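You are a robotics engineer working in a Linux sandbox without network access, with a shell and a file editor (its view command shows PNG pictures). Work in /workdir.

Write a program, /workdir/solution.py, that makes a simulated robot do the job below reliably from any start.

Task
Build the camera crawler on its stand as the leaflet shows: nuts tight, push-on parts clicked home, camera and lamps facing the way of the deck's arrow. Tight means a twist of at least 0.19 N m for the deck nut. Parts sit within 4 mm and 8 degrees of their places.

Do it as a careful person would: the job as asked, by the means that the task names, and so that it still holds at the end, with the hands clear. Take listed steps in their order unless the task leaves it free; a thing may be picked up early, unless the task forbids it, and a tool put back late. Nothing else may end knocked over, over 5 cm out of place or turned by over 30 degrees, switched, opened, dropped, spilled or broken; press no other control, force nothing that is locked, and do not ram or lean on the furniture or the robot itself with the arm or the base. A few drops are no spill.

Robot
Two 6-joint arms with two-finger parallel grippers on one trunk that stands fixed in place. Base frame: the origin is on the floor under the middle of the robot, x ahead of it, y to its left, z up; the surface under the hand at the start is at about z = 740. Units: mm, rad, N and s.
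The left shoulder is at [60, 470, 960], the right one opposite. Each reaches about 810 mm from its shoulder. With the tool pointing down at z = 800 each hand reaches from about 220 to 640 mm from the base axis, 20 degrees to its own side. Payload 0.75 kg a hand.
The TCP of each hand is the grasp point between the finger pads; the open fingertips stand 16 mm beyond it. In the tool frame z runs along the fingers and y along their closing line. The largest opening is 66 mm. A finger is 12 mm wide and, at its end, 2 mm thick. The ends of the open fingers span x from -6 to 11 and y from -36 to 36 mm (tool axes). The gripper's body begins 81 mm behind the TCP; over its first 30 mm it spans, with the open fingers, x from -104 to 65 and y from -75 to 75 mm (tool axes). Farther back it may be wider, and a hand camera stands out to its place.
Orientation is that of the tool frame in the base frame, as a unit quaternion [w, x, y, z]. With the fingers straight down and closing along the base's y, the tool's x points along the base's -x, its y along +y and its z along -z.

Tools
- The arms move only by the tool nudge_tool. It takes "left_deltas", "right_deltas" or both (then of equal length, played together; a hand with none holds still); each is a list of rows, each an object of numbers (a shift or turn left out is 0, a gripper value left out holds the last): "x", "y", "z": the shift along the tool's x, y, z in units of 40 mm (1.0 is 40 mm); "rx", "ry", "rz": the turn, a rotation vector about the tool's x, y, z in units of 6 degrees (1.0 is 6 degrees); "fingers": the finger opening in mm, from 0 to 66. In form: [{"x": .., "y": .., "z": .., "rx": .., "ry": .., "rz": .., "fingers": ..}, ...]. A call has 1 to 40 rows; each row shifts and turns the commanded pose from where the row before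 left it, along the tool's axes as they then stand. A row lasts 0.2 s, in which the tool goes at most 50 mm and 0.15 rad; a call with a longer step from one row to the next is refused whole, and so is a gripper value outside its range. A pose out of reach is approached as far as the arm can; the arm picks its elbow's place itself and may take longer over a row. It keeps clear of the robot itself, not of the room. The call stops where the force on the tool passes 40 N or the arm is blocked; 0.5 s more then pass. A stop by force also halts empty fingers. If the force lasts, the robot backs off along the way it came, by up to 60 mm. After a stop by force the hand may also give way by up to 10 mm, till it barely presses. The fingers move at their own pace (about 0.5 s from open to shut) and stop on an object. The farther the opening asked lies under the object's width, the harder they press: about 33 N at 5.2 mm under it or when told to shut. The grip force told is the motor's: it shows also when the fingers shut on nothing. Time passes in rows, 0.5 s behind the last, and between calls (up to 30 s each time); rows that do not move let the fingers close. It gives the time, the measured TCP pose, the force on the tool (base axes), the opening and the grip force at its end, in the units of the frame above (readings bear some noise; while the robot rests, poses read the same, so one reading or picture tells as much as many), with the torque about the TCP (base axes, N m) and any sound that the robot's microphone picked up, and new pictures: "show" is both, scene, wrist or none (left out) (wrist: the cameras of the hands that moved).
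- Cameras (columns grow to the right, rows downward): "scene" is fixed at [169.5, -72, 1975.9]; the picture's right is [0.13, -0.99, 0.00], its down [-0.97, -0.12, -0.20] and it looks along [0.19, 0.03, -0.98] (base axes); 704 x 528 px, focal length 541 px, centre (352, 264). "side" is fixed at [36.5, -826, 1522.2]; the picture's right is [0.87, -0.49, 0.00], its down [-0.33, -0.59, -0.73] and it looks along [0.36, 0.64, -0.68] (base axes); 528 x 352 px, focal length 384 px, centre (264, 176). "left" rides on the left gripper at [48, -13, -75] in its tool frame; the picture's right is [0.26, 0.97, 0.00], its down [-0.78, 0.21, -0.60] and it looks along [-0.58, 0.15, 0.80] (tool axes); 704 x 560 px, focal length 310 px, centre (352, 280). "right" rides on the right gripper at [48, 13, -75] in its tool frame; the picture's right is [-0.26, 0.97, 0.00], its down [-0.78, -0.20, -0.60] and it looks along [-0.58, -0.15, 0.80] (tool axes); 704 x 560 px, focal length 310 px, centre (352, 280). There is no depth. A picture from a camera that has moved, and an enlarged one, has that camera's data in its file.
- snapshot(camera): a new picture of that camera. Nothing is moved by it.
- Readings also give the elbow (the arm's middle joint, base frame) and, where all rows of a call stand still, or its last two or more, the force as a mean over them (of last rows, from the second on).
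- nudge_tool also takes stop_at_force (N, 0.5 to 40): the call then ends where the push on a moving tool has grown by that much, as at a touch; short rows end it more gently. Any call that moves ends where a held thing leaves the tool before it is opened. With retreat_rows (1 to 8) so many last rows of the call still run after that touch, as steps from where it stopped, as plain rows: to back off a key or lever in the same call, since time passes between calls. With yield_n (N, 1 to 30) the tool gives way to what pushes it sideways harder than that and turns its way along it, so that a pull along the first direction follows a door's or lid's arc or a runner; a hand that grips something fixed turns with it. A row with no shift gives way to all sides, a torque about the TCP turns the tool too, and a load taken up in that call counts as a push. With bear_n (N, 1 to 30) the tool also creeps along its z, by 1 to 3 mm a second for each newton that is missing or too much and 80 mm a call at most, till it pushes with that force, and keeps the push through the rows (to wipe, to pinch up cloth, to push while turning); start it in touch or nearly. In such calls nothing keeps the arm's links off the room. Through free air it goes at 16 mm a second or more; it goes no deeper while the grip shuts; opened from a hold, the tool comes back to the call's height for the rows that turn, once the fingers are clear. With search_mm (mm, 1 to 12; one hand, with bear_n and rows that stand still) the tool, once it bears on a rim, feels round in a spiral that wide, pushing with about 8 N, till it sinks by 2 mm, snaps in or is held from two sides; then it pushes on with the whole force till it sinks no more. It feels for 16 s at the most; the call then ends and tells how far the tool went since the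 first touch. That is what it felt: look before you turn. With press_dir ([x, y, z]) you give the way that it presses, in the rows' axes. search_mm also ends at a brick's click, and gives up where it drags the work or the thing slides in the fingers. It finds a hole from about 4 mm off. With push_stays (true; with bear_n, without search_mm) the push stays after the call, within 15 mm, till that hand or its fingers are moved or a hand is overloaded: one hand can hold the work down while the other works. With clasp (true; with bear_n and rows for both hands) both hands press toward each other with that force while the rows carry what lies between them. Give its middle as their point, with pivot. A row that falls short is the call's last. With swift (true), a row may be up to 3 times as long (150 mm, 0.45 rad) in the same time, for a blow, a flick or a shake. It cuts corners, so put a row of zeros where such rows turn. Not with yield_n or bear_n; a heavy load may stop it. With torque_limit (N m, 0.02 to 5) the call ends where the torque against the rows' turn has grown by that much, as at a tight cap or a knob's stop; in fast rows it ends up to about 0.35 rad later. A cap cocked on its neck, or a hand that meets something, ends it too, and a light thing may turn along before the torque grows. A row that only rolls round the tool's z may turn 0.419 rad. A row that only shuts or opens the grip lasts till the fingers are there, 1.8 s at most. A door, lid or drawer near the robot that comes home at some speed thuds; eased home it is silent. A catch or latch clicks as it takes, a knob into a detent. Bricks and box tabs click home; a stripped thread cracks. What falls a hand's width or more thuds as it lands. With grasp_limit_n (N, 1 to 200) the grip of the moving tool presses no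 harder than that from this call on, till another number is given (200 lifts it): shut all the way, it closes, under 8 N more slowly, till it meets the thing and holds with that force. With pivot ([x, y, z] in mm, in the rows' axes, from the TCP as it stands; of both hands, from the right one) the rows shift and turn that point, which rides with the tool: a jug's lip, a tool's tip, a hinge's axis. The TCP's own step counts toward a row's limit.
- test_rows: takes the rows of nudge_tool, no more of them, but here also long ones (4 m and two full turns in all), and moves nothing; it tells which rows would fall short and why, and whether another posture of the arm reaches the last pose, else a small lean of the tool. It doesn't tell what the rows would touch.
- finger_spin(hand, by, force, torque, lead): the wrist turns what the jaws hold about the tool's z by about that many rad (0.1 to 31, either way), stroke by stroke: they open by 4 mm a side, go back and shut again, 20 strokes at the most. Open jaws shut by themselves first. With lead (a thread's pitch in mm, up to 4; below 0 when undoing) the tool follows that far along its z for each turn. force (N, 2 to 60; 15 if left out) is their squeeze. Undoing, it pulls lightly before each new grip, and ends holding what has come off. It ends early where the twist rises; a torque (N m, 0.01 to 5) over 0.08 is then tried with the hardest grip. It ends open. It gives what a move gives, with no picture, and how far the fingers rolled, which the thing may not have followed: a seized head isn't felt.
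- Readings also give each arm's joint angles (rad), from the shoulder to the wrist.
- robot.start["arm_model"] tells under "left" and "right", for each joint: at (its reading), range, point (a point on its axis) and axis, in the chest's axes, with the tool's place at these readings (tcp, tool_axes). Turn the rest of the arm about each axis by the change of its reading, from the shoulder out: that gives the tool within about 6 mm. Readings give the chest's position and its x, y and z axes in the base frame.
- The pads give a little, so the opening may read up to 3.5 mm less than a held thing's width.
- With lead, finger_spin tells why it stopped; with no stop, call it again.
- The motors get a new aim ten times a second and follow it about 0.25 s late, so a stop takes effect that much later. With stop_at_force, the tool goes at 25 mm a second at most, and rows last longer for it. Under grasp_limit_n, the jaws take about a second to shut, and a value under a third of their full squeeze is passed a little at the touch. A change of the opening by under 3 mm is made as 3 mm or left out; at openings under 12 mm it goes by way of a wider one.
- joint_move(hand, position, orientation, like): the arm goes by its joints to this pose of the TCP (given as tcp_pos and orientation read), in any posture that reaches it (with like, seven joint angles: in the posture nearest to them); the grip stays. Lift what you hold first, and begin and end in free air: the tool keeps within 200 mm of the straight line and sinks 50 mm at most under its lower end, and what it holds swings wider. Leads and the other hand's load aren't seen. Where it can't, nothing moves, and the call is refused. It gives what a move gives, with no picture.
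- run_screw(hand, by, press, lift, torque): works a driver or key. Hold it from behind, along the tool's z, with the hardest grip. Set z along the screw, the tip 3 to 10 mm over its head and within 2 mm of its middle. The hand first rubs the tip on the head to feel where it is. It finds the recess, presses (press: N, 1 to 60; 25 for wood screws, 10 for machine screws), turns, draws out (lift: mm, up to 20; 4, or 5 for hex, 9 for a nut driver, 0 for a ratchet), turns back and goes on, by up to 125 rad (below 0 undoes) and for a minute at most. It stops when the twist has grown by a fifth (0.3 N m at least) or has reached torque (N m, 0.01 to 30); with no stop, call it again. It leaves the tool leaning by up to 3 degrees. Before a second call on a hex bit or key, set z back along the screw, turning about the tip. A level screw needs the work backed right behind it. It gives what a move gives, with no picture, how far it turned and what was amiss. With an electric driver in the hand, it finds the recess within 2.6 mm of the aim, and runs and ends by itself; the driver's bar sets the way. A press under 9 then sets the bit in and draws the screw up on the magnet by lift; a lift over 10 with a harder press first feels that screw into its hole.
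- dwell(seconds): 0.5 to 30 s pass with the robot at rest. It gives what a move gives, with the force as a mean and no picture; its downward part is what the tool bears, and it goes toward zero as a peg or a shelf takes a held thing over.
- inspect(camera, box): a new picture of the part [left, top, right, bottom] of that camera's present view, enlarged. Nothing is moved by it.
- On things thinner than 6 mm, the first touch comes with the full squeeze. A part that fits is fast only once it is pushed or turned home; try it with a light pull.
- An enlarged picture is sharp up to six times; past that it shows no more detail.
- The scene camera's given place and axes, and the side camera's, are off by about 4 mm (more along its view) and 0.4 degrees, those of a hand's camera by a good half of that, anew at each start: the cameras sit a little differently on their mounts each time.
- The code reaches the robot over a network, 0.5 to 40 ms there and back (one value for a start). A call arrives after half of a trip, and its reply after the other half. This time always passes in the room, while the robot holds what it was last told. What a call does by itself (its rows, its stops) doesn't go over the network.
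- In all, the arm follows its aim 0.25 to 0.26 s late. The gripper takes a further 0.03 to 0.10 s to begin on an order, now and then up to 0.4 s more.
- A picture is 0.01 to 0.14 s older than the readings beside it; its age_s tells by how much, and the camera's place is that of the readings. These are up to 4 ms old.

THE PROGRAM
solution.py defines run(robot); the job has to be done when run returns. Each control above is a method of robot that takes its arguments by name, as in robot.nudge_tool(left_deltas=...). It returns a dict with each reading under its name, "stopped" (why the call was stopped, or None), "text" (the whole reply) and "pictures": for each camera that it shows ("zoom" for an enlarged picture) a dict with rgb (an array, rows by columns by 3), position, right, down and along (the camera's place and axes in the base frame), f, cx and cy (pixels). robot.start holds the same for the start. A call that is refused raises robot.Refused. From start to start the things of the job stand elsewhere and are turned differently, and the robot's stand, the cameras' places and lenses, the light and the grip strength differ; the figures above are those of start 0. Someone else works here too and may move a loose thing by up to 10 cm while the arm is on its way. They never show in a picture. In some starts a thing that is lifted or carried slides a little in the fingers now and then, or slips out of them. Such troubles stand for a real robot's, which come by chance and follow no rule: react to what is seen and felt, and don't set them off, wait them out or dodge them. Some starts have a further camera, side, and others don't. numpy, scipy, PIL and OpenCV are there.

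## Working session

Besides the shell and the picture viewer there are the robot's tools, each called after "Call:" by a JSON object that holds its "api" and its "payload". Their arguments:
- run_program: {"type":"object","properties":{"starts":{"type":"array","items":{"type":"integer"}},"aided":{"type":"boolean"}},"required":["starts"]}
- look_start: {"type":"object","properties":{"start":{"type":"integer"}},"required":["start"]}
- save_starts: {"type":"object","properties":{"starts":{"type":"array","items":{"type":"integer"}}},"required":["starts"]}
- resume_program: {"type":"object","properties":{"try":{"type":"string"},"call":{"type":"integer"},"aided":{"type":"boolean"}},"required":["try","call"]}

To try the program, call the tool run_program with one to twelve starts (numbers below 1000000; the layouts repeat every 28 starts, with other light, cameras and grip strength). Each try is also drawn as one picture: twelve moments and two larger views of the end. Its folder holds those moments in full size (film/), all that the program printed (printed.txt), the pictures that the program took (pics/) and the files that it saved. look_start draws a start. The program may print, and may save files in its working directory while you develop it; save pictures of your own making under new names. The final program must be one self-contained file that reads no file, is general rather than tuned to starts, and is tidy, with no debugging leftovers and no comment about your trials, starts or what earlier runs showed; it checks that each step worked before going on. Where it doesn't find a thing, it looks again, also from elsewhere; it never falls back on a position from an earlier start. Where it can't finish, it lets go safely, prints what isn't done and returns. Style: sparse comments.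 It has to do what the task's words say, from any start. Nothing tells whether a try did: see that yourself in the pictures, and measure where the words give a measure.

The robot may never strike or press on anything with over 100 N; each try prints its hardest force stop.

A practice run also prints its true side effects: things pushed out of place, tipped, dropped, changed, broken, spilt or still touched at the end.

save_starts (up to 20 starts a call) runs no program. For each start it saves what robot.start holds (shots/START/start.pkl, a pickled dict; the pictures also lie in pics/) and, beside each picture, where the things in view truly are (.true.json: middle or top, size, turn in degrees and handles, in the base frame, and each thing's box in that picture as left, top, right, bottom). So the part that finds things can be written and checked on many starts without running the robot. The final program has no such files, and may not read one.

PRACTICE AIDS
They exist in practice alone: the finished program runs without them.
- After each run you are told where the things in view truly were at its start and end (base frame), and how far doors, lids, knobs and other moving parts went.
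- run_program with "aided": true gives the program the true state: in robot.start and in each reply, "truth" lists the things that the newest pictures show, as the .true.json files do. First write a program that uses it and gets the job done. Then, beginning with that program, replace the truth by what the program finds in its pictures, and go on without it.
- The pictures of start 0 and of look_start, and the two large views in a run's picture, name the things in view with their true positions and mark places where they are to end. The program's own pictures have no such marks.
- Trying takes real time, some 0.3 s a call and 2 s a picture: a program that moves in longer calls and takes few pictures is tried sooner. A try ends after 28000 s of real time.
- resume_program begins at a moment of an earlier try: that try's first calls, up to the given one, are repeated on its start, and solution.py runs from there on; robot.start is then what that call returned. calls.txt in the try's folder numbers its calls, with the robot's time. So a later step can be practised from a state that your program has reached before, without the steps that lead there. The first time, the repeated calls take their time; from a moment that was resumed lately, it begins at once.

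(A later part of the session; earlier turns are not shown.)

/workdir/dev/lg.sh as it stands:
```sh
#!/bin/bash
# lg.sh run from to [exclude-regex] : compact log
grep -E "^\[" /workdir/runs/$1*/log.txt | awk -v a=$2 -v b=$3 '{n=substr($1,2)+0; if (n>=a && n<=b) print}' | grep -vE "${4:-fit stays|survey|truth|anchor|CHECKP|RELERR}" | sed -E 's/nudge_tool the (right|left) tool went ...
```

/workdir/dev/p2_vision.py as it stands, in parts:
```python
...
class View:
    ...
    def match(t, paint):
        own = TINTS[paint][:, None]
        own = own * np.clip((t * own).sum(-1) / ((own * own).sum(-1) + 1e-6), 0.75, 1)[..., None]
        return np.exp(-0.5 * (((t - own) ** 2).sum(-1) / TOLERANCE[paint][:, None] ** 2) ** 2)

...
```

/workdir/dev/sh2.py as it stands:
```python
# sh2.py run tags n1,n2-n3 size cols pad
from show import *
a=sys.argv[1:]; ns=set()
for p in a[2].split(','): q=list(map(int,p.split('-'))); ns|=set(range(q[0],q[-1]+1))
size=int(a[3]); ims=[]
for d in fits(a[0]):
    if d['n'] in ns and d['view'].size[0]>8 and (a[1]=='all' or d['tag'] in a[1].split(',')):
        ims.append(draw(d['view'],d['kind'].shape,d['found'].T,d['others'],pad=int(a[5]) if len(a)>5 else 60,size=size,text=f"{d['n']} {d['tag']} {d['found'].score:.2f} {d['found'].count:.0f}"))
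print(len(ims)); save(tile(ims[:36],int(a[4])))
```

View /workdir/pics/m.png

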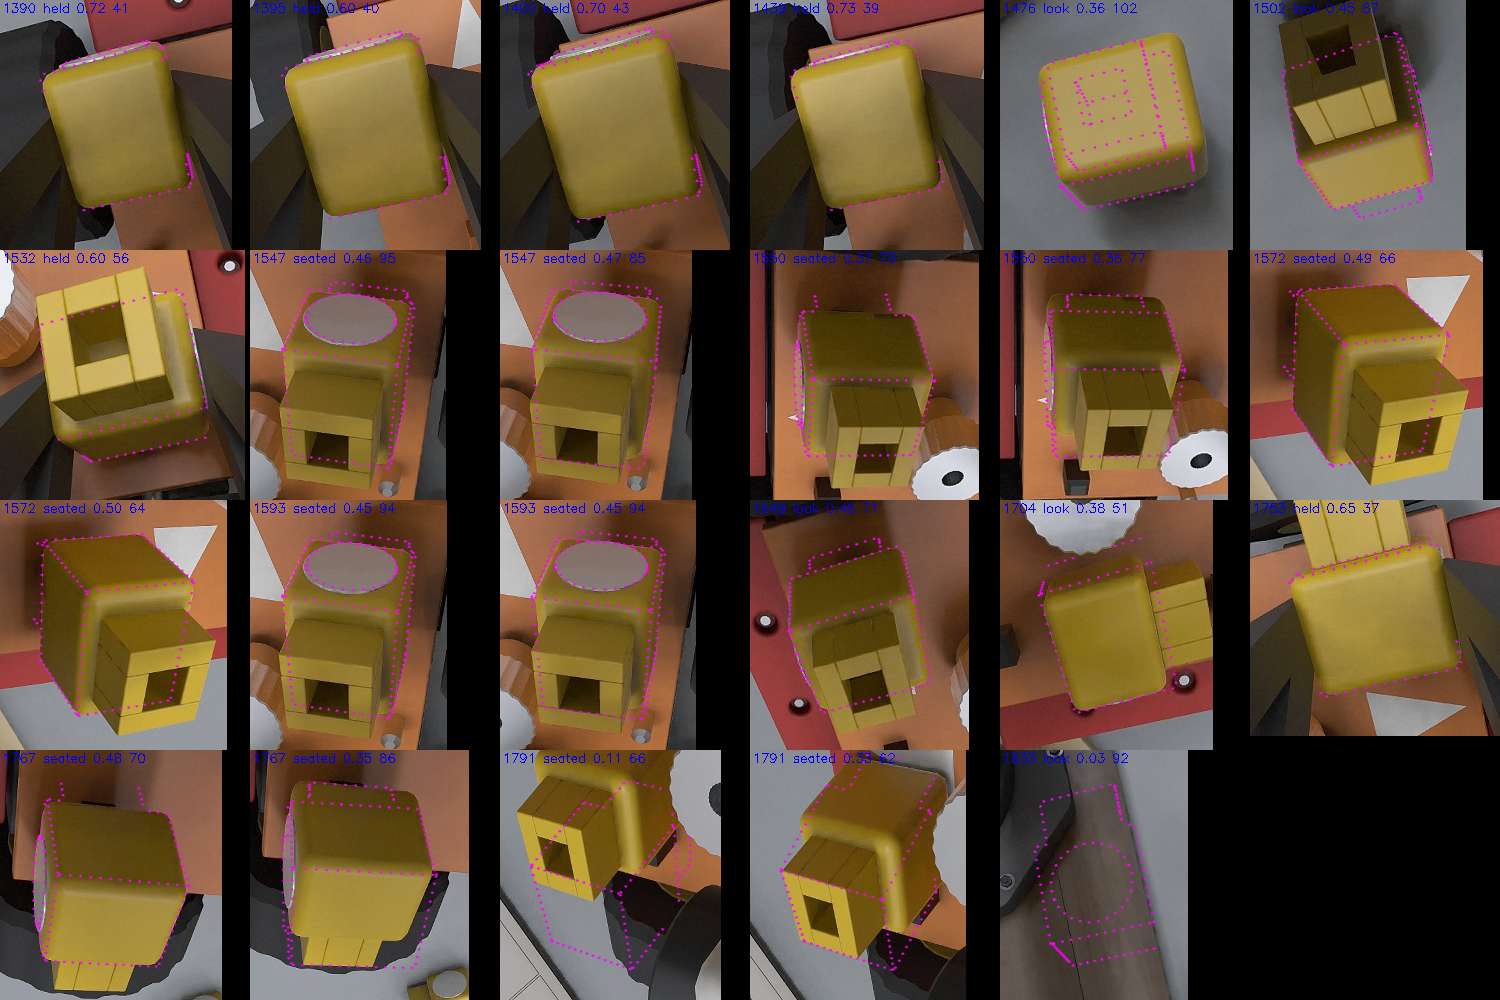

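```bash
cd /workdir/dev; cat p2_vision.py
```

```text
# ---------------------------------------------------------------- pictures

ORANGE, RED, YELLOW, GREEN, MOSS, BLUE, WOOD, SLATE, BLACK, WHITE, METAL, FINGER, ANY = range(13)
COLOURS = np.array([(215, 125, 68), (165, 47, 45), (200, 158, 40), (72, 145, 88), (75, 110, 95), (80, 112, 190),
                    (180, 158, 120), (72, 74, 81), (38, 38, 40), (210, 209, 207), (150, 151, 157), (25, 25, 25),
                    (140, 140, 140)], np.float32)
TABLE_GREY = np.array([150, 155, 162], np.float32)
TOLERANCE = np.array([0.3, 0.36, 0.28, 0.26, 0.2, 0.3, 0.2, 0.22, 0.26, 0.2, 0.4, 0.3, 9], np.float32)
TINT = np.array([[0.707, -0.707, 0], [0.408, 0.408, -0.816]], np.float32).T


def tint(rgb):
    return rgb @ TINT / (rgb.mean(-1, keepdims=True) + 12)


TINTS = tint(COLOURS)


class View:
    """A picture with its camera; T is the camera's pose (x right, y down, z along)."""

    def __init__(self, rgb, f, cx, cy, T):
        self.rgb, self.f, self.centre, self.T = rgb, f, np.array([cx, cy]), T
        self.size, self.hidden = np.array(rgb.shape[1::-1]), []

    @classmethod
    def of(cls, picture, gains=1.0):
        u, _, vt = np.linalg.svd(np.array([picture[k] for k in ("right", "down", "along")], float).T)
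        return cls(picture["rgb"], picture["f"], picture["cx"], picture["cy"], frame(picture["position"], u @ vt)).tinted(gains)

    def tinted(self, gains):
        self.rgb = np.clip(self.rgb * np.float32(gains) + 0.5, 0, 255).astype(np.uint8)
        self.__dict__.pop("smooth", None)
        return self

    @cached_property
    def smooth(self):
        return cv2.GaussianBlur(cv2.cvtColor(self.rgb, cv2.COLOR_RGB2RGBA).astype(np.float32), (0, 0), 0.7)

    def cut(self, point, mm):
        """The part of the view within so many mm of that point."""
        uv, r = self.pixels(point), mm / self.grain(point)
        lo = np.clip(uv - r, 0, self.size - 8).astype(int)
        hi = np.clip(uv + r, lo + 8, self.size).astype(int)
        return View(self.rgb[lo[1]:hi[1], lo[0]:hi[0]], self.f, *(self.centre - lo), self.T)

    def rays(self, uv):
        uv = np.asarray(uv, float)
        return np.concatenate([(uv - self.centre) / self.f, np.ones_like(uv[..., :1])], -1)

    def render(self, things):
        """The paint that each pixel shows of these (shape, pose) pairs."""
        paints = np.full(self.rgb.shape[:2], ANY)
        depths = np.full(paints.shape, np.inf)
        for shape, T in things:
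            uv = self.pixels(apply(T, shape.corners.reshape(-1, 3)))
            (u0, v0), (u1, v1) = (np.clip(a, 0, self.size).astype(int) for a in (uv.min(0), uv.max(0) + 1))
            v, u = np.mgrid[v0:v1, u0:u1].reshape(2, -1)
            depth, paint, _ = shape.cast(inv(self.T) @ T, self.rays(np.c_[u, v] + 0.5))
            k = depth < depths[v, u]
            depths[v[k], u[k]], paints[v[k], u[k]] = depth[k], paint[k]
        return paints

    def shrunk(self, k):
        if k < 1.25:
            return self
        rgb = cv2.resize(self.rgb, None, fx=1 / k, fy=1 / k, interpolation=cv2.INTER_AREA)
        view = View(rgb, self.f / k, *(self.centre / k), self.T)
        view.hidden = self.hidden
        return view

    def pixels(self, points):
        c = apply(inv(self.T), points)
        return self.centre + self.f * c[..., :2] / np.maximum(c[..., 2:], 1)

    def grain(self, point):
        """Millimetres a pixel at that point."""
        return max(apply(inv(self.T), point)[2], 20) / self.f

    def shows(self, point, margin=0):
        uv = self.pixels(point)
        return ((uv > margin) & (uv < self.size - margin)).all(-1)

    def on_level(self, uv, z):
        d = self.rays(uv) @ self.T[:3, :3].T
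        return self.T[:3, 3] + d * (z - self.T[2, 3]) / d[..., 2:]

    def sample(self, uv):
        flat = (uv - 0.5).astype(np.float32).reshape(len(uv), -1, 2)
        out = cv2.remap(self.smooth, flat, None, cv2.INTER_LINEAR, borderMode=cv2.BORDER_REPLICATE)
        return out[..., :3].reshape(*uv.shape[:-1], 3)


def cast(things, eye, rays):
    """Depth, paint and normal of the nearest of (shape, pose) pairs along each ray of a camera at eye."""
    depth, paint, normal = np.full(len(rays), 1e4), np.full(len(rays), ANY), np.tile(eye[2, :3], (len(rays), 1))
    if len(rays):
        lo, hi, back = rays.min(0)[:2], rays.max(0)[:2], inv(eye)
        for shape, T in things:
            T = back @ T
            c = apply(T, shape.middle)
            if c[2] > 1.5 * shape.reach:
                uv = c[:2] / c[2]
                if norm(uv - np.clip(uv, lo, hi)) > shape.reach * (1 + norm(uv)) / (c[2] - shape.reach):
                    continue
            d, p, n = shape.cast(T, rays)
            k = d < depth
            depth[k], paint[k], normal[k] = d[k], p[k], n[k]
    return depth, paint, normal


Outline = namedtuple("Outline", "points across paints shades weight")


def crests(edges, eye):
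    """Where the edge points appear from eye: round edges and tubes show their outermost line."""
    sight = unit(eye - edges[:, :3])
    side = unit(np.cross(edges[:, 3:6], sight))
    n1, n2, rounding, radius = edges[:, 6:9], edges[:, 9:12], edges[:, 12:13], edges[:, 13:]
    facing = 1 * ((n1 * sight).sum(1) > 0) + ((n2 * sight).sum(1) > 0)
    facing[radius[:, 0] != 0] = 1
    out = np.where(radius != 0, side * np.sign(radius), unit(n1 + n2))
    sharp = edges[:, :3] + side * radius
    crest = np.where((facing == 1)[:, None], side * np.sign((side * out).sum(1))[:, None], out)
    return sharp + rounding * (crest - n1 - n2), sharp + 0.06 * out, side, facing, np.abs((edges[:, 3:6] * sight).sum(1))


def outline(view, shape, T, others=(), most=900):
    """The shape's edge points that the view should show, with the paint and brightness on either side."""
    C = inv(view.T) @ T
    points, outside, side, facing, lean = crests(shape.edges, inv(C)[:3, 3])
    c = apply(C, outside)
    k = np.flatnonzero((facing > 0) & (c[:, 2] > 15) & (lean < 0.97) & view.shows(apply(T, points), 4))
    k = k[np.unique(np.linspace(0, len(k) - 1, min(len(k), 2 * most)).astype(int))] if len(k) else k
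    things = [(shape, T), *others]
    k = k[cast(things, view.T, c[k] / c[k, 2:])[0] > c[k, 2] - 0.8]
    across = unit((side[k] @ C[:3, :3].T)[:, :2])
    rays, step = c[k] / c[k, 2:], np.c_[across, np.zeros(len(k))] * 1.3 / view.f
    depth, paints, normals = (a.reshape(2, len(k), *a.shape[1:]) for a in cast(things, view.T, np.r_[rays - step, rays + step]))
    glancing = np.abs((normals * unit(rays)).sum(-1)) < 0.25
    paints = np.where(glancing & (paints == BLUE), ANY, paints)
    crease = (normals[0] * normals[1]).sum(1) < 0.85
    jump = np.abs(depth[0] - depth[1]) > 4 + 8 * c[k, 2] / view.f
    weight = np.where(paints[0] != paints[1], 1.0, np.where(crease, 0.6, 0.3 * jump))
    weight *= np.where((facing[k] == 2) & (shape.edges[k, 12] > 0), 0.4, 1) * (paints != FINGER).all(0)
    weight *= np.sqrt(1 - lean[k] ** 2)
    shades = COLOURS.mean(1)[paints] * (0.68 + 0.32 * normals @ view.T[2, :3])
    keep = weight > 0
    return Outline(points[k][keep], across[keep], paints.T[keep], shades.T[keep], weight[keep])


def likeness(line, a, b):
    """From 0 to 1: how much the colours a and b, on the two sides of each edge point, look like that edge."""
    la, lb = a.mean(-1), b.mean(-1)
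    ta, tb = tint(a), tint(b)
    step = (lb - la) / (0.5 * (la + lb) + 20)
    contrast = np.sqrt(step ** 2 + 2 * ((tb - ta) ** 2).sum(-1))
    score = contrast ** 2 / (contrast ** 2 + 0.1 ** 2)

    def match(t, paint):
        own = TINTS[paint][:, None]
        own = own * np.clip((t * own).sum(-1) / ((own * own).sum(-1) + 1e-6), 0.75, 1)[..., None]
        return np.exp(-0.5 * (((t - own) ** 2).sum(-1) / TOLERANCE[paint][:, None] ** 2) ** 2)

    pa, pb = line.paints.T
    for own, other, t in ((pa, pb, ta), (pb, pa, tb)):
        score *= 0.06 + 0.94 * match(t, own)
        score *= 1 - 0.85 * ((own != other) & (other <= BLUE))[:, None] * match(t, other) * (1 - match(t, own) * (own != ANY)[:, None])
    expected = np.log(line.shades[:, 1] / line.shades[:, 0])
    shiny, vivid = (line.paints == METAL).any(1), (line.paints <= BLUE).any(1) & (pa != pb)
    sure = np.clip((np.abs(expected) - np.where(shiny | vivid, 0.8, 0.2)) * 3, 0, 0.9)
    return score * (1 - sure[:, None] * (step * np.sign(expected)[:, None] < 0)), contrast


def edge_choices(view, line, T, span):
    """For each edge point the three best edges across it: their offsets in pixels and their likeness."""
    uv = view.pixels(apply(T, line.points))
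    t = np.arange(-span - 2, span + 3.0)
    along = line.across[:, ::-1] * (1, -1)
    at = uv[:, None] + t[:, None] * line.across[:, None]
    strip = sum(view.sample(at + s * along[:, None]) for s in (-1.2, 0, 1.2)) / 3
    slope = np.linalg.norm(strip[:, 2:] - strip[:, :-2], axis=2)
    left, mid, right = slope[:, :-2], slope[:, 1:-1], slope[:, 2:]
    score = likeness(line, strip[:, :-4], strip[:, 4:])[0] * ((mid >= left) & (mid > right))
    offset = t[2:-2] + np.clip(0.5 * (left - right) / np.minimum(left - 2 * mid + right, -1e-6), -0.5, 0.5)
    best = np.argsort(-score, axis=1)[:, :3]
    return (uv * line.across).sum(1)[:, None] + np.take_along_axis(offset, best, 1), np.take_along_axis(score, best, 1)


def best_shift(view, line, T, span):
    """The shift in pixels at which the outline fits best, and how well."""
    k = np.unique(np.linspace(0, len(line.weight) - 1, 160).astype(int))
    line = Outline(*(a[k] for a in line))
    steps = np.array([s for s in itertools.product(range(-span, span + 1), repeat=2) if norm(s) <= span + 0.5], float)
    at = view.pixels(apply(T, line.points))[:, None] + steps
    score = line.weight @ likeness(line, *(view.sample(at + s * line.across[:, None]) for s in (-1.1, 1.1)))[0]
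    score /= line.weight.sum()
    best = np.argmax(score * (1 - 0.15 * (steps ** 2).sum(1) / span ** 2))
    return steps[best], float(score[best])


def spread(mm, degrees):
    """Information matrix of a pose known to so many mm and degrees (one value each, or one per axis)."""
    return np.diag(1 / np.r_[np.ones(3) * mm, np.ones(3) * degrees * DEG] ** 2)


Fit = namedtuple("Fit", "T score count info")


def fit(views, shape, T, prior, others=(), spans=(6, 3, 2), start=None):
    """Refine the pose by the shape's edges in the views; prior is the information that T itself carries."""
    guess, T = T, T if start is None else start
    score, count, info = 0.0, 0.0, prior
    for span in spans:
        seen = []
        for view in views:
            line = outline(view, shape, T, others(view) if callable(others) else others)
            if len(line.weight) > 3:
                seen.append((view, line, *edge_choices(view, line, T, span)))
        if not seen:
            return Fit(T, 0.0, 0.0, prior)
        for width in np.geomspace(span * 0.7, max(span * 0.25, 0.6), 4):
            info, pull, hits, count = prior.copy(), prior @ gap(T, guess), 0.0, 0.0
            for view, line, places, scores in seen:
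                world = apply(T, line.points)
                c = apply(inv(view.T), world)
                misses = places - (view.pixels(world) * line.across).sum(1)[:, None]
                odds = scores * np.exp(-0.5 * (misses / width) ** 2)
                pick = odds.argmax(1)[:, None]
                miss, w = np.take_along_axis(misses, pick, 1)[:, 0], odds.max(1) * line.weight
                g = np.c_[line.across, -(line.across * c[:, :2]).sum(1) / c[:, 2]] * view.f / c[:, 2:] @ view.T[:3, :3].T
                J = np.c_[g, np.cross(world - T[:3, 3], g)]
                trust = w / (1 + len(w) / 150) / (width ** 2 + (0.25 / view.grain(T[:3, 3])) ** 2)
                info += J.T @ (J * trust[:, None])
                pull += J.T @ (miss * trust)
                slack = max(1.0, 0.5 / view.grain(T[:3, 3]))
                hits += line.weight @ (scores * np.exp(-0.5 * (misses / slack) ** 2)).max(1)
                count += line.weight.sum()
            T = moved(T, np.linalg.solve(info, pull))
            score = hits / count
    return Fit(T, float(score), float(count), info)


def seek(view, shape, T, prior, others, mm, turns=(0,), depths=(0,)):
    """Like fit, from a guess that may be so many mm off; turns and depths are further guesses along the line of sight."""
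    middle = apply(T, shape.middle)
    view = view.cut(middle, 1.5 * shape.reach + 2 * mm + 10)
    fine, sight = view.grain(middle), unit(middle - view.T[:3, 3])
    rough = view.shrunk(mm / 11 / fine)
    grain, best = rough.grain(middle), Fit(T, 0.0, 0.0, prior)
    for degrees, depth in itertools.product(turns, depths):
        start = frame(middle + sight * depth, rot(sight * degrees * DEG)) @ shift(*-middle) @ T
        line = outline(rough, shape, start, others)
        if len(line.weight) > 7:
            step = best_shift(rough, line, start, int(np.ceil(mm / grain)))[0]
            start = moved(start, np.r_[rough.T[:3, :2] @ step * grain, 0, 0, 0])
            best = max(best, fit([rough], shape, T, prior, others, (4, 3), start), key=lambda f: f.score)
    while best.count and grain > 1.2 * fine:
        grain = max(grain / 2.5, fine)
        best = fit([view.shrunk(grain / fine)], shape, T, prior, others, (5, 3), best.T)
    return best


def white_balance(view):
    """Gains that give the table its usual grey."""
    x, y = np.mgrid[330:680:5, -450:700:5].reshape(2, -1)
    points = np.c_[x, y, np.full(len(x), TABLE)]
    points = points[view.shows(points, 3)]
    if len(points) < 200:
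        return np.ones(3)
    rgb = view.sample(view.pixels(points))
    rgb = rgb[np.linalg.norm(tint(rgb) - tint(TABLE_GREY), axis=1) < 0.17]
    if len(rgb) < 100:
        return np.ones(3)
    level = rgb.mean(1)
    return TABLE_GREY / np.median(rgb[level > 0.6 * np.percentile(level, 85)], axis=0)


def mosaic(whole, tiles):
    """One large view made of enlarged pictures from the same camera."""
    k = tiles[0].f / whole.f
    rgb = cv2.resize(whole.rgb, None, fx=k, fy=k, interpolation=cv2.INTER_LINEAR)
    for tile in tiles:
        a = tiles[0].f / tile.f
        M = np.c_[np.eye(2) * a, k * whole.centre - 0.5 - a * (tile.centre - 0.5)]
        where = cv2.warpAffine(np.full(tile.rgb.shape[:2], 255, np.uint8), M, rgb.shape[1::-1]) == 255
        part = cv2.warpAffine(tile.rgb, M, rgb.shape[1::-1], flags=cv2.INTER_CUBIC, borderMode=cv2.BORDER_REPLICATE)[where]
        rgb[where] = np.clip(part * (rgb[where].mean(0) / part.mean(0)), 0, 255)
    return View(rgb, whole.f * k, *(whole.centre * k), whole.T)
```

```bash
cd /workdir/dev; ./lg.sh 057_start2036 1446 1478 "anchor|CHECKP|RELERR|seated deck|base deck|truth|agreement" 200 | grep -E "lamp|lower|TROUBLE" | cut -c1-200; grep -E "^\[14[67].\] survey" ../runs/057_start2036/log.txt | grep -o "('lamp[^)]*)"; cat show.py | head -40; sed -n 1,56p dev.py | cut -c1-260
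```

```text
[1447] held lamp 0.61 36 [-3.6 0. -2.2 -0.4 -7.6 0.2] at [501.6 -70.6 865.1] [-0.6 -17.3 -5.1 -5.6]
[1450] held lamp 0.72 37 [-0.8 0.2 0.8 -0. -1.4 -0.3] at [519.4 -482.7 769.2] [-0.6 -17.3 -5.1 -5.6]
[1467] stays lamp 0.63 101 [-4.7 2.3 -3.1 -0.4 0.8 -0.8] at [511.7 -477.6 737.1] [-0.6 -17.3 -5.1 -5.6]
[1467] stays lamp 0.71 83 [-0.5 0.2 -0.1 1.6 -1.3 0.1] at [507.5 120.7 751.6] [0. -11.3 -2.1 -3.]
[1476] look lamp 0.36 102 [-1.6 6.8 -0.7 2.8 2.2 0.7] at [511.4 -472.7 776.] [0.5 -0.4 -0.1 -0.6]
[1478] look lamp 0.46 105 [-2.7 -5.5 11.4 2.5 -6.9 -1.5] at [508.7 -478.2 787.4] [0.5 -0.5 -0.3 -0.7]
('lamp', [490.0, 120.0, 752.0])
('lamp', [513.0, -480.0, 759.0])
# show.py run [tags] [from] [to] [size] [cols]: overlay of the logged fits
from lib import *
R=None; src=open('/workdir/dev/dev.py').read(); exec(src[src.index('class Un'):src.index('def trace')])
def fits(run):
    f=open(glob.glob(f'/workdir/runs/{run}*/fits.pkl')[0],'rb'); out=[]
    while True:
        try: d=Un(f).load()
        except EOFError: return out
        d['view']=View(cv2.imdecode(d['jpg'],1),d['f'],*d['centre'],d['T']); out.append(d)
if __name__=='__main__':
    a=sys.argv[1:]+[None]*6; tags=(a[1] or 'all').split(','); lo,hi=int(a[2] or 0),int(a[3] or 99999); size=int(a[4] or 330); ims=[]
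    for d in fits(a[0]):
        if ('all' in tags or d['tag'] in tags) and lo<=d['n']<=hi and d['view'].size[0]>8:
            ims.append(draw(d['view'],d['kind'].shape,d['found'].T,d['others'],pad=40,size=size,text=f"{d['n']} {d['tag']} {d['found'].score:.2f} {d['found'].count:.0f}"))
    print(len(ims)); save(tile(ims[:40],int(a[5] or 1500//size)))


# ---------------------------------------------------------------- dev harness
import pickle, time, traceback, os, json
np.set_printoptions(precision=2, suppress=True, linewidth=220)
class Counted:
    def __init__(s, robot, n=0): s.truth = None; s.r, s.n, s.start, s.Refused, s.clock = robot, n, robot.start, robot.Refused, 0
    def __getattr__(s, name):
        def call(**kw):
            s.n += 1; r = getattr(s.r, name)(**kw); s.clock = r.get("clock", s.clock); s.truth = r.get("truth") or s.truth
            odd = [l for l in r["text"].split("\n") if l and not l.startswith(("left_", "right_", "chest", "clock", "stops so far", "picture", "Picture", "truth")) and "joints allow" not in l]
            if odd and name not in ("inspect", "snapshot"): say("TEXT", name, " | ".join(odd).replace("(the readings are from after the stop)", "").replace("; the commanded pose is now the measured one", " CMD=MEAS")[:600])
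            return r
        return call
R = None; LOG = open("log.txt", "w", buffering=1); T0 = time.time(); FITS = open("fits.pkl", "wb")
def say(*a): print(f"[{R.n}]", *[f"{x:.2f}" if isinstance(x, (float, np.floating)) else x for x in a], file=LOG)
def mmdeg(g): return np.r_[g[:3], g[3:] / DEG].round(1)
class Pk(pickle.Pickler):
    def persistent_id(s, o):
        if o is R: return ("robot", 0)
        if isinstance(o, Kind): return ("kind", KINDS.index(o))
        if isinstance(o, Shape): return ("shape", [k.shape for k in KINDS].index(o)) if any(k.shape is o for k in KINDS) else ("finger", round(2 * np.abs(o.lo[0][1] + 0.5)) if False else round(2 * (-o.hi[0][1] + 0.5)))
        if isinstance(o, type) and o.__name__ in ("Thing", "Seat", "Arm", "Job", "View", "Fit", "Option"): return ("cls", o.__name__)
class Un(pickle.Unpickler):
    def persistent_load(s, p):
        a, b = p
        return R if a == "robot" else KINDS[b] if a == "kind" else KINDS[b].shape if a == "shape" else finger_shape(b) if a == "finger" else globals()[b]
def trace(what, *a):
    if what == "nudge":
        arm = a[0]; say("  nudge", arm.side[0], a[1], a[2] or "", arm.pose[:3, 3].round(1), "F", arm.force, "w", arm.width, "bias", (arm.bias * 1e3).round(0)) if VERBOSE else None
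    elif what == "fit":
        tag, view, thing, found = a[:4]
        say("fit", tag, thing.kind.name, found.score, round(found.count), mmdeg(a[4] if len(a) > 4 else gap(thing.T, found.T)), "at", found.T[:3, 3].round(1), thing.votes.round(1) if len(thing.votes) > 1 else "")
        Pk(FITS).dump(dict(n=R.n, tag=tag, kind=thing.kind, before=thing.T, found=found, T=view.T, f=view.f, centre=view.centre, others=JOB.around(view, thing if thing is not JOB.station else JOB.stand),
                           jpg=cv2.imencode(".jpg", view.rgb if view.rgb.shape[1] < 800 else view.rgb[:8, :8], [1, 95])[1])); FITS.flush()
    elif what == "seated":
        view, seat, found = a
        say("fit seated", seat.kind.name, found.score, round(found.count), mmdeg(gap(np.eye(4), found.T)))
        Pk(FITS).dump(dict(n=R.n, tag="seated", kind=seat.kind, before=np.eye(4), found=found, T=view.T, f=view.f, centre=view.centre, others=view.hidden, jpg=cv2.imencode(".jpg", view.rgb, [1, 95])[1])); FITS.flush()
    elif what == "checkpoint":
        for t in a[0].loose + a[0].seats: t.relief = None
        with open(f"ck{R.n}.pkl", "wb") as f: Pk(f).dump(a[0])
        say("CHECKPOINT", sum(s.filled for s in a[0].seats), f"clock {R.clock:.1f} real {time.time() - T0:.0f} cpu {time.process_time():.0f}")
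    elif what == "survey": say("survey", [(t.kind.name[:4], t.middle.round().tolist()) for t in a[1].loose])
    elif what == "reach": say("  reach", a[0], mmdeg(a[1])) if VERBOSE else None
    elif what == "lower": say("  lower", a[0], mmdeg(a[1]), a[2])
    elif what == "drag": say("  drag", mmdeg(a[0]), *a[1:])
    elif what == "pinch": say("pinch", a[0], a[1], mmdeg(a[2]))
    elif what == "hover": a[0].hover = a[1:3]; trace("checkpoint", a[0])
    elif what == "truth":
        if "truth" in R.start:
            t = R.snapshot(camera="scene").get("truth", [])
            t = t["things"] if isinstance(t, dict) else t
            say("truth", [(x["name"].split()[-1], *x["centre"][:2], x["yaw"], x["tilt"], x["foot_top_z"]) for x in t if "centre" in x and (norm(np.array(x["centre"])[:2] - a[0].middle[:2]) < 12 and x["name"] in NAME and NAME[x["name"]] is a[0].kind or "chassis
    elif what == "relative":
        if R.truth:
```

```bash
cd /workdir/dev; python3 - <<'E'
import glob,re,collections,numpy as np
d=collections.defaultdict(list)
for p in glob.glob('/workdir/runs/05[0-7]_*/log.txt'):
    for l in open(p):
        m=re.match(r'\[(\d+)\] fit look ([a-z ]+) ([\d.]+) (\d+)',l)
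        if m: d[m[2]].append((float(m[3]),int(m[4]),p.split('/')[3],int(m[1])))
for k,v in d.items():
    s=np.array([x[0] for x in v]); print(k,len(s),np.percentile(s,[2,5,10,25,50,90]).round(2), 'low:',[(x[0],x[2][:3]+x[2][9:],x[3]) for x in sorted(v) if 0.25<x[0]<0.5 and '2036' not in x[2]][:7])
E
cat t53.py | head -30; python3 t53.py 2>&1 | tail -20; cat lib.py | head -60
```

```text
wheel unit 268 [0.16 0.41 0.44 0.51 0.6  0.68] low: [(0.31, '0522022', 151), (0.41, '0501032', 763), (0.41, '0501032', 845), (0.42, '0501032', 739), (0.42, '0501032', 741), (0.42, '0501032', 761), (0.42, '0501032', 765)]
mast camera 86 [0.67 0.69 0.7  0.75 0.78 0.82] low: []
stand 94 [0.21 0.3  0.34 0.37 0.4  0.42] low: [(0.33, '0572029', 170), (0.33, '0572029', 145), (0.33, '0522019', 165), (0.34, '0532025', 423), (0.34, '0532025', 400), (0.34, '0522017', 143), (0.34, '0572033', 219)]
chassis 30 [0.74 0.74 0.74 0.76 0.77 0.8 ] low: []
battery 30 [0.73 0.74 0.76 0.8  0.85 0.94] low: []
bumper 103 [0.54 0.56 0.58 0.66 0.73 0.79] low: []
deck 28 [0.47 0.48 0.49 0.5  0.52 0.61] low: [(0.45, '0532027', 537), (0.48, '0501033', 653), (0.48, '0532026', 864), (0.49, '0501023', 1142), (0.49, '0572031', 966)]
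deck nut 111 [0.28 0.38 0.44 0.73 0.82 0.88] low: [(0.27, '0501033', 898), (0.3, '0501033', 822), (0.34, '0501033', 850), (0.38, '0501033', 926), (0.39, '0532028', 835), (0.41, '0501033', 836), (0.42, '0501033', 940)]
receiver 44 [0.5  0.61 0.63 0.66 0.7  0.8 ] low: []
lamp 236 [0.   0.2  0.45 0.55 0.65 0.75] low: [(0.43, '0572035', 66), (0.44, '0572031', 1357), (0.46, '0522016', 1021), (0.48, '0501035', 304), (0.49, '0501035', 1834), (0.49, '0572030', 1221), (0.49, '0501032', 321)]
antenna 58 [0.66 0.67 0.68 0.71 0.73 0.82] low: []
roll bar 108 [0.13 0.14 0.19 0.37 0.74 0.81] low: [(0.28, '0511032', 1868), (0.28, '0511032', 1882), (0.3, '0511032', 1768), (0.31, '0501024', 1870), (0.31, '0501024', 1900), (0.32, '0511032', 1786), (0.33, '0511032', 1684)]
import re,glob,sys,numpy as np
def v(l): return np.array(re.search(r'\[([^]]*)\]',l[l.index(']')+1:]).group(1).split(),float)
res={}
for d in sorted(glob.glob('/workdir/runs/'+sys.argv[1]+'_start*')):
    cur=None
    for l in open(d+'/log.txt'):
        m=re.search(r'say (hover|down|felt|seen) ([a-z ]+) \[',l)
        if not m: continue
        w,k=m.groups(); x=v(l)
        if w=='hover': cur=dict(n=0,felt=False,first=None)
        elif cur is None: continue
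        elif w=='down': cur['n']+=1; cur['last']=x; cur['first']=x if cur['first'] is None else cur['first']
        elif w=='felt': cur['felt']=True
        else:
            res.setdefault(k,[]).append(f"{np.hypot(*cur['first'][:2]):.1f}{'F' if cur['felt'] else 'd%d'%cur['n']}>{x[2]:.0f}"+(f"(!{np.hypot(*x[:2]):.0f})" if np.hypot(*x[:2])>4 else '')+(f"(t{np.hypot(*x[3:5]):.0f})" if np.hypot(*x[3:5])>6 else '')); cur=None
for k,r in res.items(): print(k,len(r),' '.join(r))
Traceback (most recent call last):
  File "/workdir/dev/t53.py", line 4, in <module>
    for d in sorted(glob.glob('/workdir/runs/'+sys.argv[1]+'_start*')):
                                               ~~~~~~~~^^^
IndexError: list index out of range
from util import *
import time,pickle,sys
def trace(*a): pass
def use(*ps):
    for p in ps: f=glob.glob(f'/workdir/dev/p{p}_*.py')[0]; exec(compile(open(f).read(),f,'exec'),globals())
use(*sorted(os.path.basename(f)[1] for f in glob.glob('/workdir/dev/p[1-9]_*.py')))
NAME={'work stand':STAND,'crawler chassis':CHASSIS,'crawler deck':DECK,'drive wheel unit':WHEEL,'battery pack':BATTERY,'crawler bumper':BUMPER,'radio receiver':RECEIVER,'mast camera':CAMERA,'deck nut':NUT,'roll bar':BAR}
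def scene(s):
    d=sorted(glob.glob(f'/workdir/runs/*_start{s}/truth.json'))[0][:-11]; w=load(d+'/pics/002_scene.png'); g=white_balance(View.of(w))
    tiles=[View.of(load(f)) for f in sorted(glob.glob(d+'/pics/*zoom.png'))]
    return mosaic(View.of(w,g),[t for t in tiles if abs(t.f/tiles[0].f-1)<.01]),json.load(open(d+'/truth.json'))
def pic(v): return dict(rgb=v.rgb,f=v.f,cx=v.centre[0],cy=v.centre[1],position=v.T[:3,3],right=v.T[:3,0],down=v.T[:3,1],along=v.T[:3,2])
def draw(view,shape,T,others=(),pad=14,size=300,text=None):
    line=outline(view,shape,T,others,3000); uv=view.pixels(apply(T,line.points))
    if not len(uv): return np.zeros((10,10,3),np.uint8)
    lo=np.maximum(uv.min(0)-pad,0).astype(int); hi=np.minimum(uv.max(0)+pad,view.size).astype(int); k=size/max(hi-lo)
    im=cv2.resize(view.rgb[lo[1]:hi[1],lo[0]:hi[0]],None,fx=k,fy=k,interpolation=cv2.INTER_CUBIC)
    im=(255*(np.arange(256)/255)**0.8).astype(np.uint8)[im]
    for p in (uv-lo)*k-0.5: cv2.circle(im,tuple((p*16).astype(int)),10,(255,0,255),-1,cv2.LINE_AA,4)
    if text: cv2.putText(im,text,(2,12),0,.42,(0,0,255),1)
    return im
class A:
    def __init__(s,side): s.side=side; s.offsets=np.zeros(6); s.base=np.eye(4)
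    forward=Arm.forward; inverse=Arm.inverse
def found(s):
    th=[Thing(KINDS[k],T) for k,T in pickle.load(open(f'/tmp/found{s}.pkl','rb'))]
    d=sorted(glob.glob(f'/workdir/runs/*_start{s}/truth.json'))[0][:-11]; eye=np.array(json.load(open(d+'/pics/002_scene.json'))['position'])
    ter=Terrain([t for t in th if t.kind in FIXTURES])
    for t in th:
        if t.kind not in FIXTURES:
            T=settled(t.kind,t.T,ter,eye); t.flat=T is not t.T
            if t.flat: t.T=T
    return th
```

```bash
cd /workdir/dev; ./lg.sh 057_start2032 1385 1441 "anchor|CHECKP|RELERR|fit stays|survey|truth|agreement|base deck" 150 | grep bar; python3 sh2.py 057_start2032 held,look 1385-1442 300 8 60
```

```text
[1385] down roll bar [-2. -2.3 9.5 -0.1 -0.5 -0.2] w8.60
[1386] down roll bar [-4.1 -2.9 6.1 -0.4 0.1 -0.] w8.60
[1387] down roll bar [-2.9 -3.7 0.2 -0.8 0.1 -0.] w8.60
[1388] held roll bar 0.53 52 [0.2 -0.8 0.1 0.4 -0. 0.1] at [405.2 -120.5 834.2] 
[1388] seen roll bar [-3.2 -4.5 0.1 -1.1 0.2 -0.1] w8.60
[1392] held roll bar 0.57 52 [-0.3 -2.1 0.2 1.3 -1.6 -0.3] at [408.8 -117.7 900.1] 
[1398] held roll bar 0.54 53 [-0.9 -1.1 -0.6 0.7 -0.9 -0.1] at [407.7 -117.2 853.9] 
[1402] hover roll bar [1.5 0.2 15.3 0.1 -0.3 0.1] w8.60
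[1403] down roll bar [1.3 1.8 12.2 0.5 -0.6 0.1] w8.60
[1404] down roll bar [0.7 1.1 12.1 0.3 -0.5 0.1] w8.60
[1408] hover roll bar [0.5 0. 13.6 0.2 -0.5 0.1] w8.60
[1409] down roll bar [-0.5 1.2 11.3 0.6 -0.9 0.] w8.60
[1410] down roll bar [0.2 2.6 10.9 0.9 -0.9 0.2] w8.60
[1414] hover roll bar [1.6 -2.1 15.6 -0.3 -0. 0.] w8.60
[1415] down roll bar [2.6 0.1 11.3 -0.1 -0. -0.] w8.60
[1416] down roll bar [2.5 1.6 11.1 0.3 0. 0.1] w8.60
[1420] hover roll bar [-0. 1.7 15.9 0.4 0.3 0.] w8.60
[1421] down roll bar [1.5 1.3 10.9 0. 0.2 0.] w8.60
[1422] down roll bar [1.7 1.8 10.9 0. 0.2 0.] w8.60
[1426] hover roll bar [-0.6 0.5 14.9 -0.4 0.7 -0.2] w8.60
[1427] down roll bar [-1.2 2.3 10.9 -0.3 0.9 -0.1] w8.60
[1428] down roll bar [-0.3 3. 10.9 -0.3 0.7 0.1] w8.60
[1432] hover roll bar [-1. -0.6 14.7 -0.9 0.6 -0.2] w8.60
[1433] down roll bar [-0.4 1.3 11.1 0.3 -0.4 0.4] w8.60
[1434] down roll bar [-0.3 1.3 10.8 0.6 -0.4 0.3] w8.60
[1438] hover roll bar [0.2 -1.4 14. 0.2 -0.6 -0.] w8.60
[1439] down roll bar [-0.8 -2.3 8.2 0.2 -0.6 -0.1] w8.60
[1440] down roll bar [-0. -1.6 5.2 0.4 -0.9 -0.2] w8.60
[1441] down roll bar [-1.4 -2.3 2.2 0.2 -0.7 0.2] w8.60
3
```

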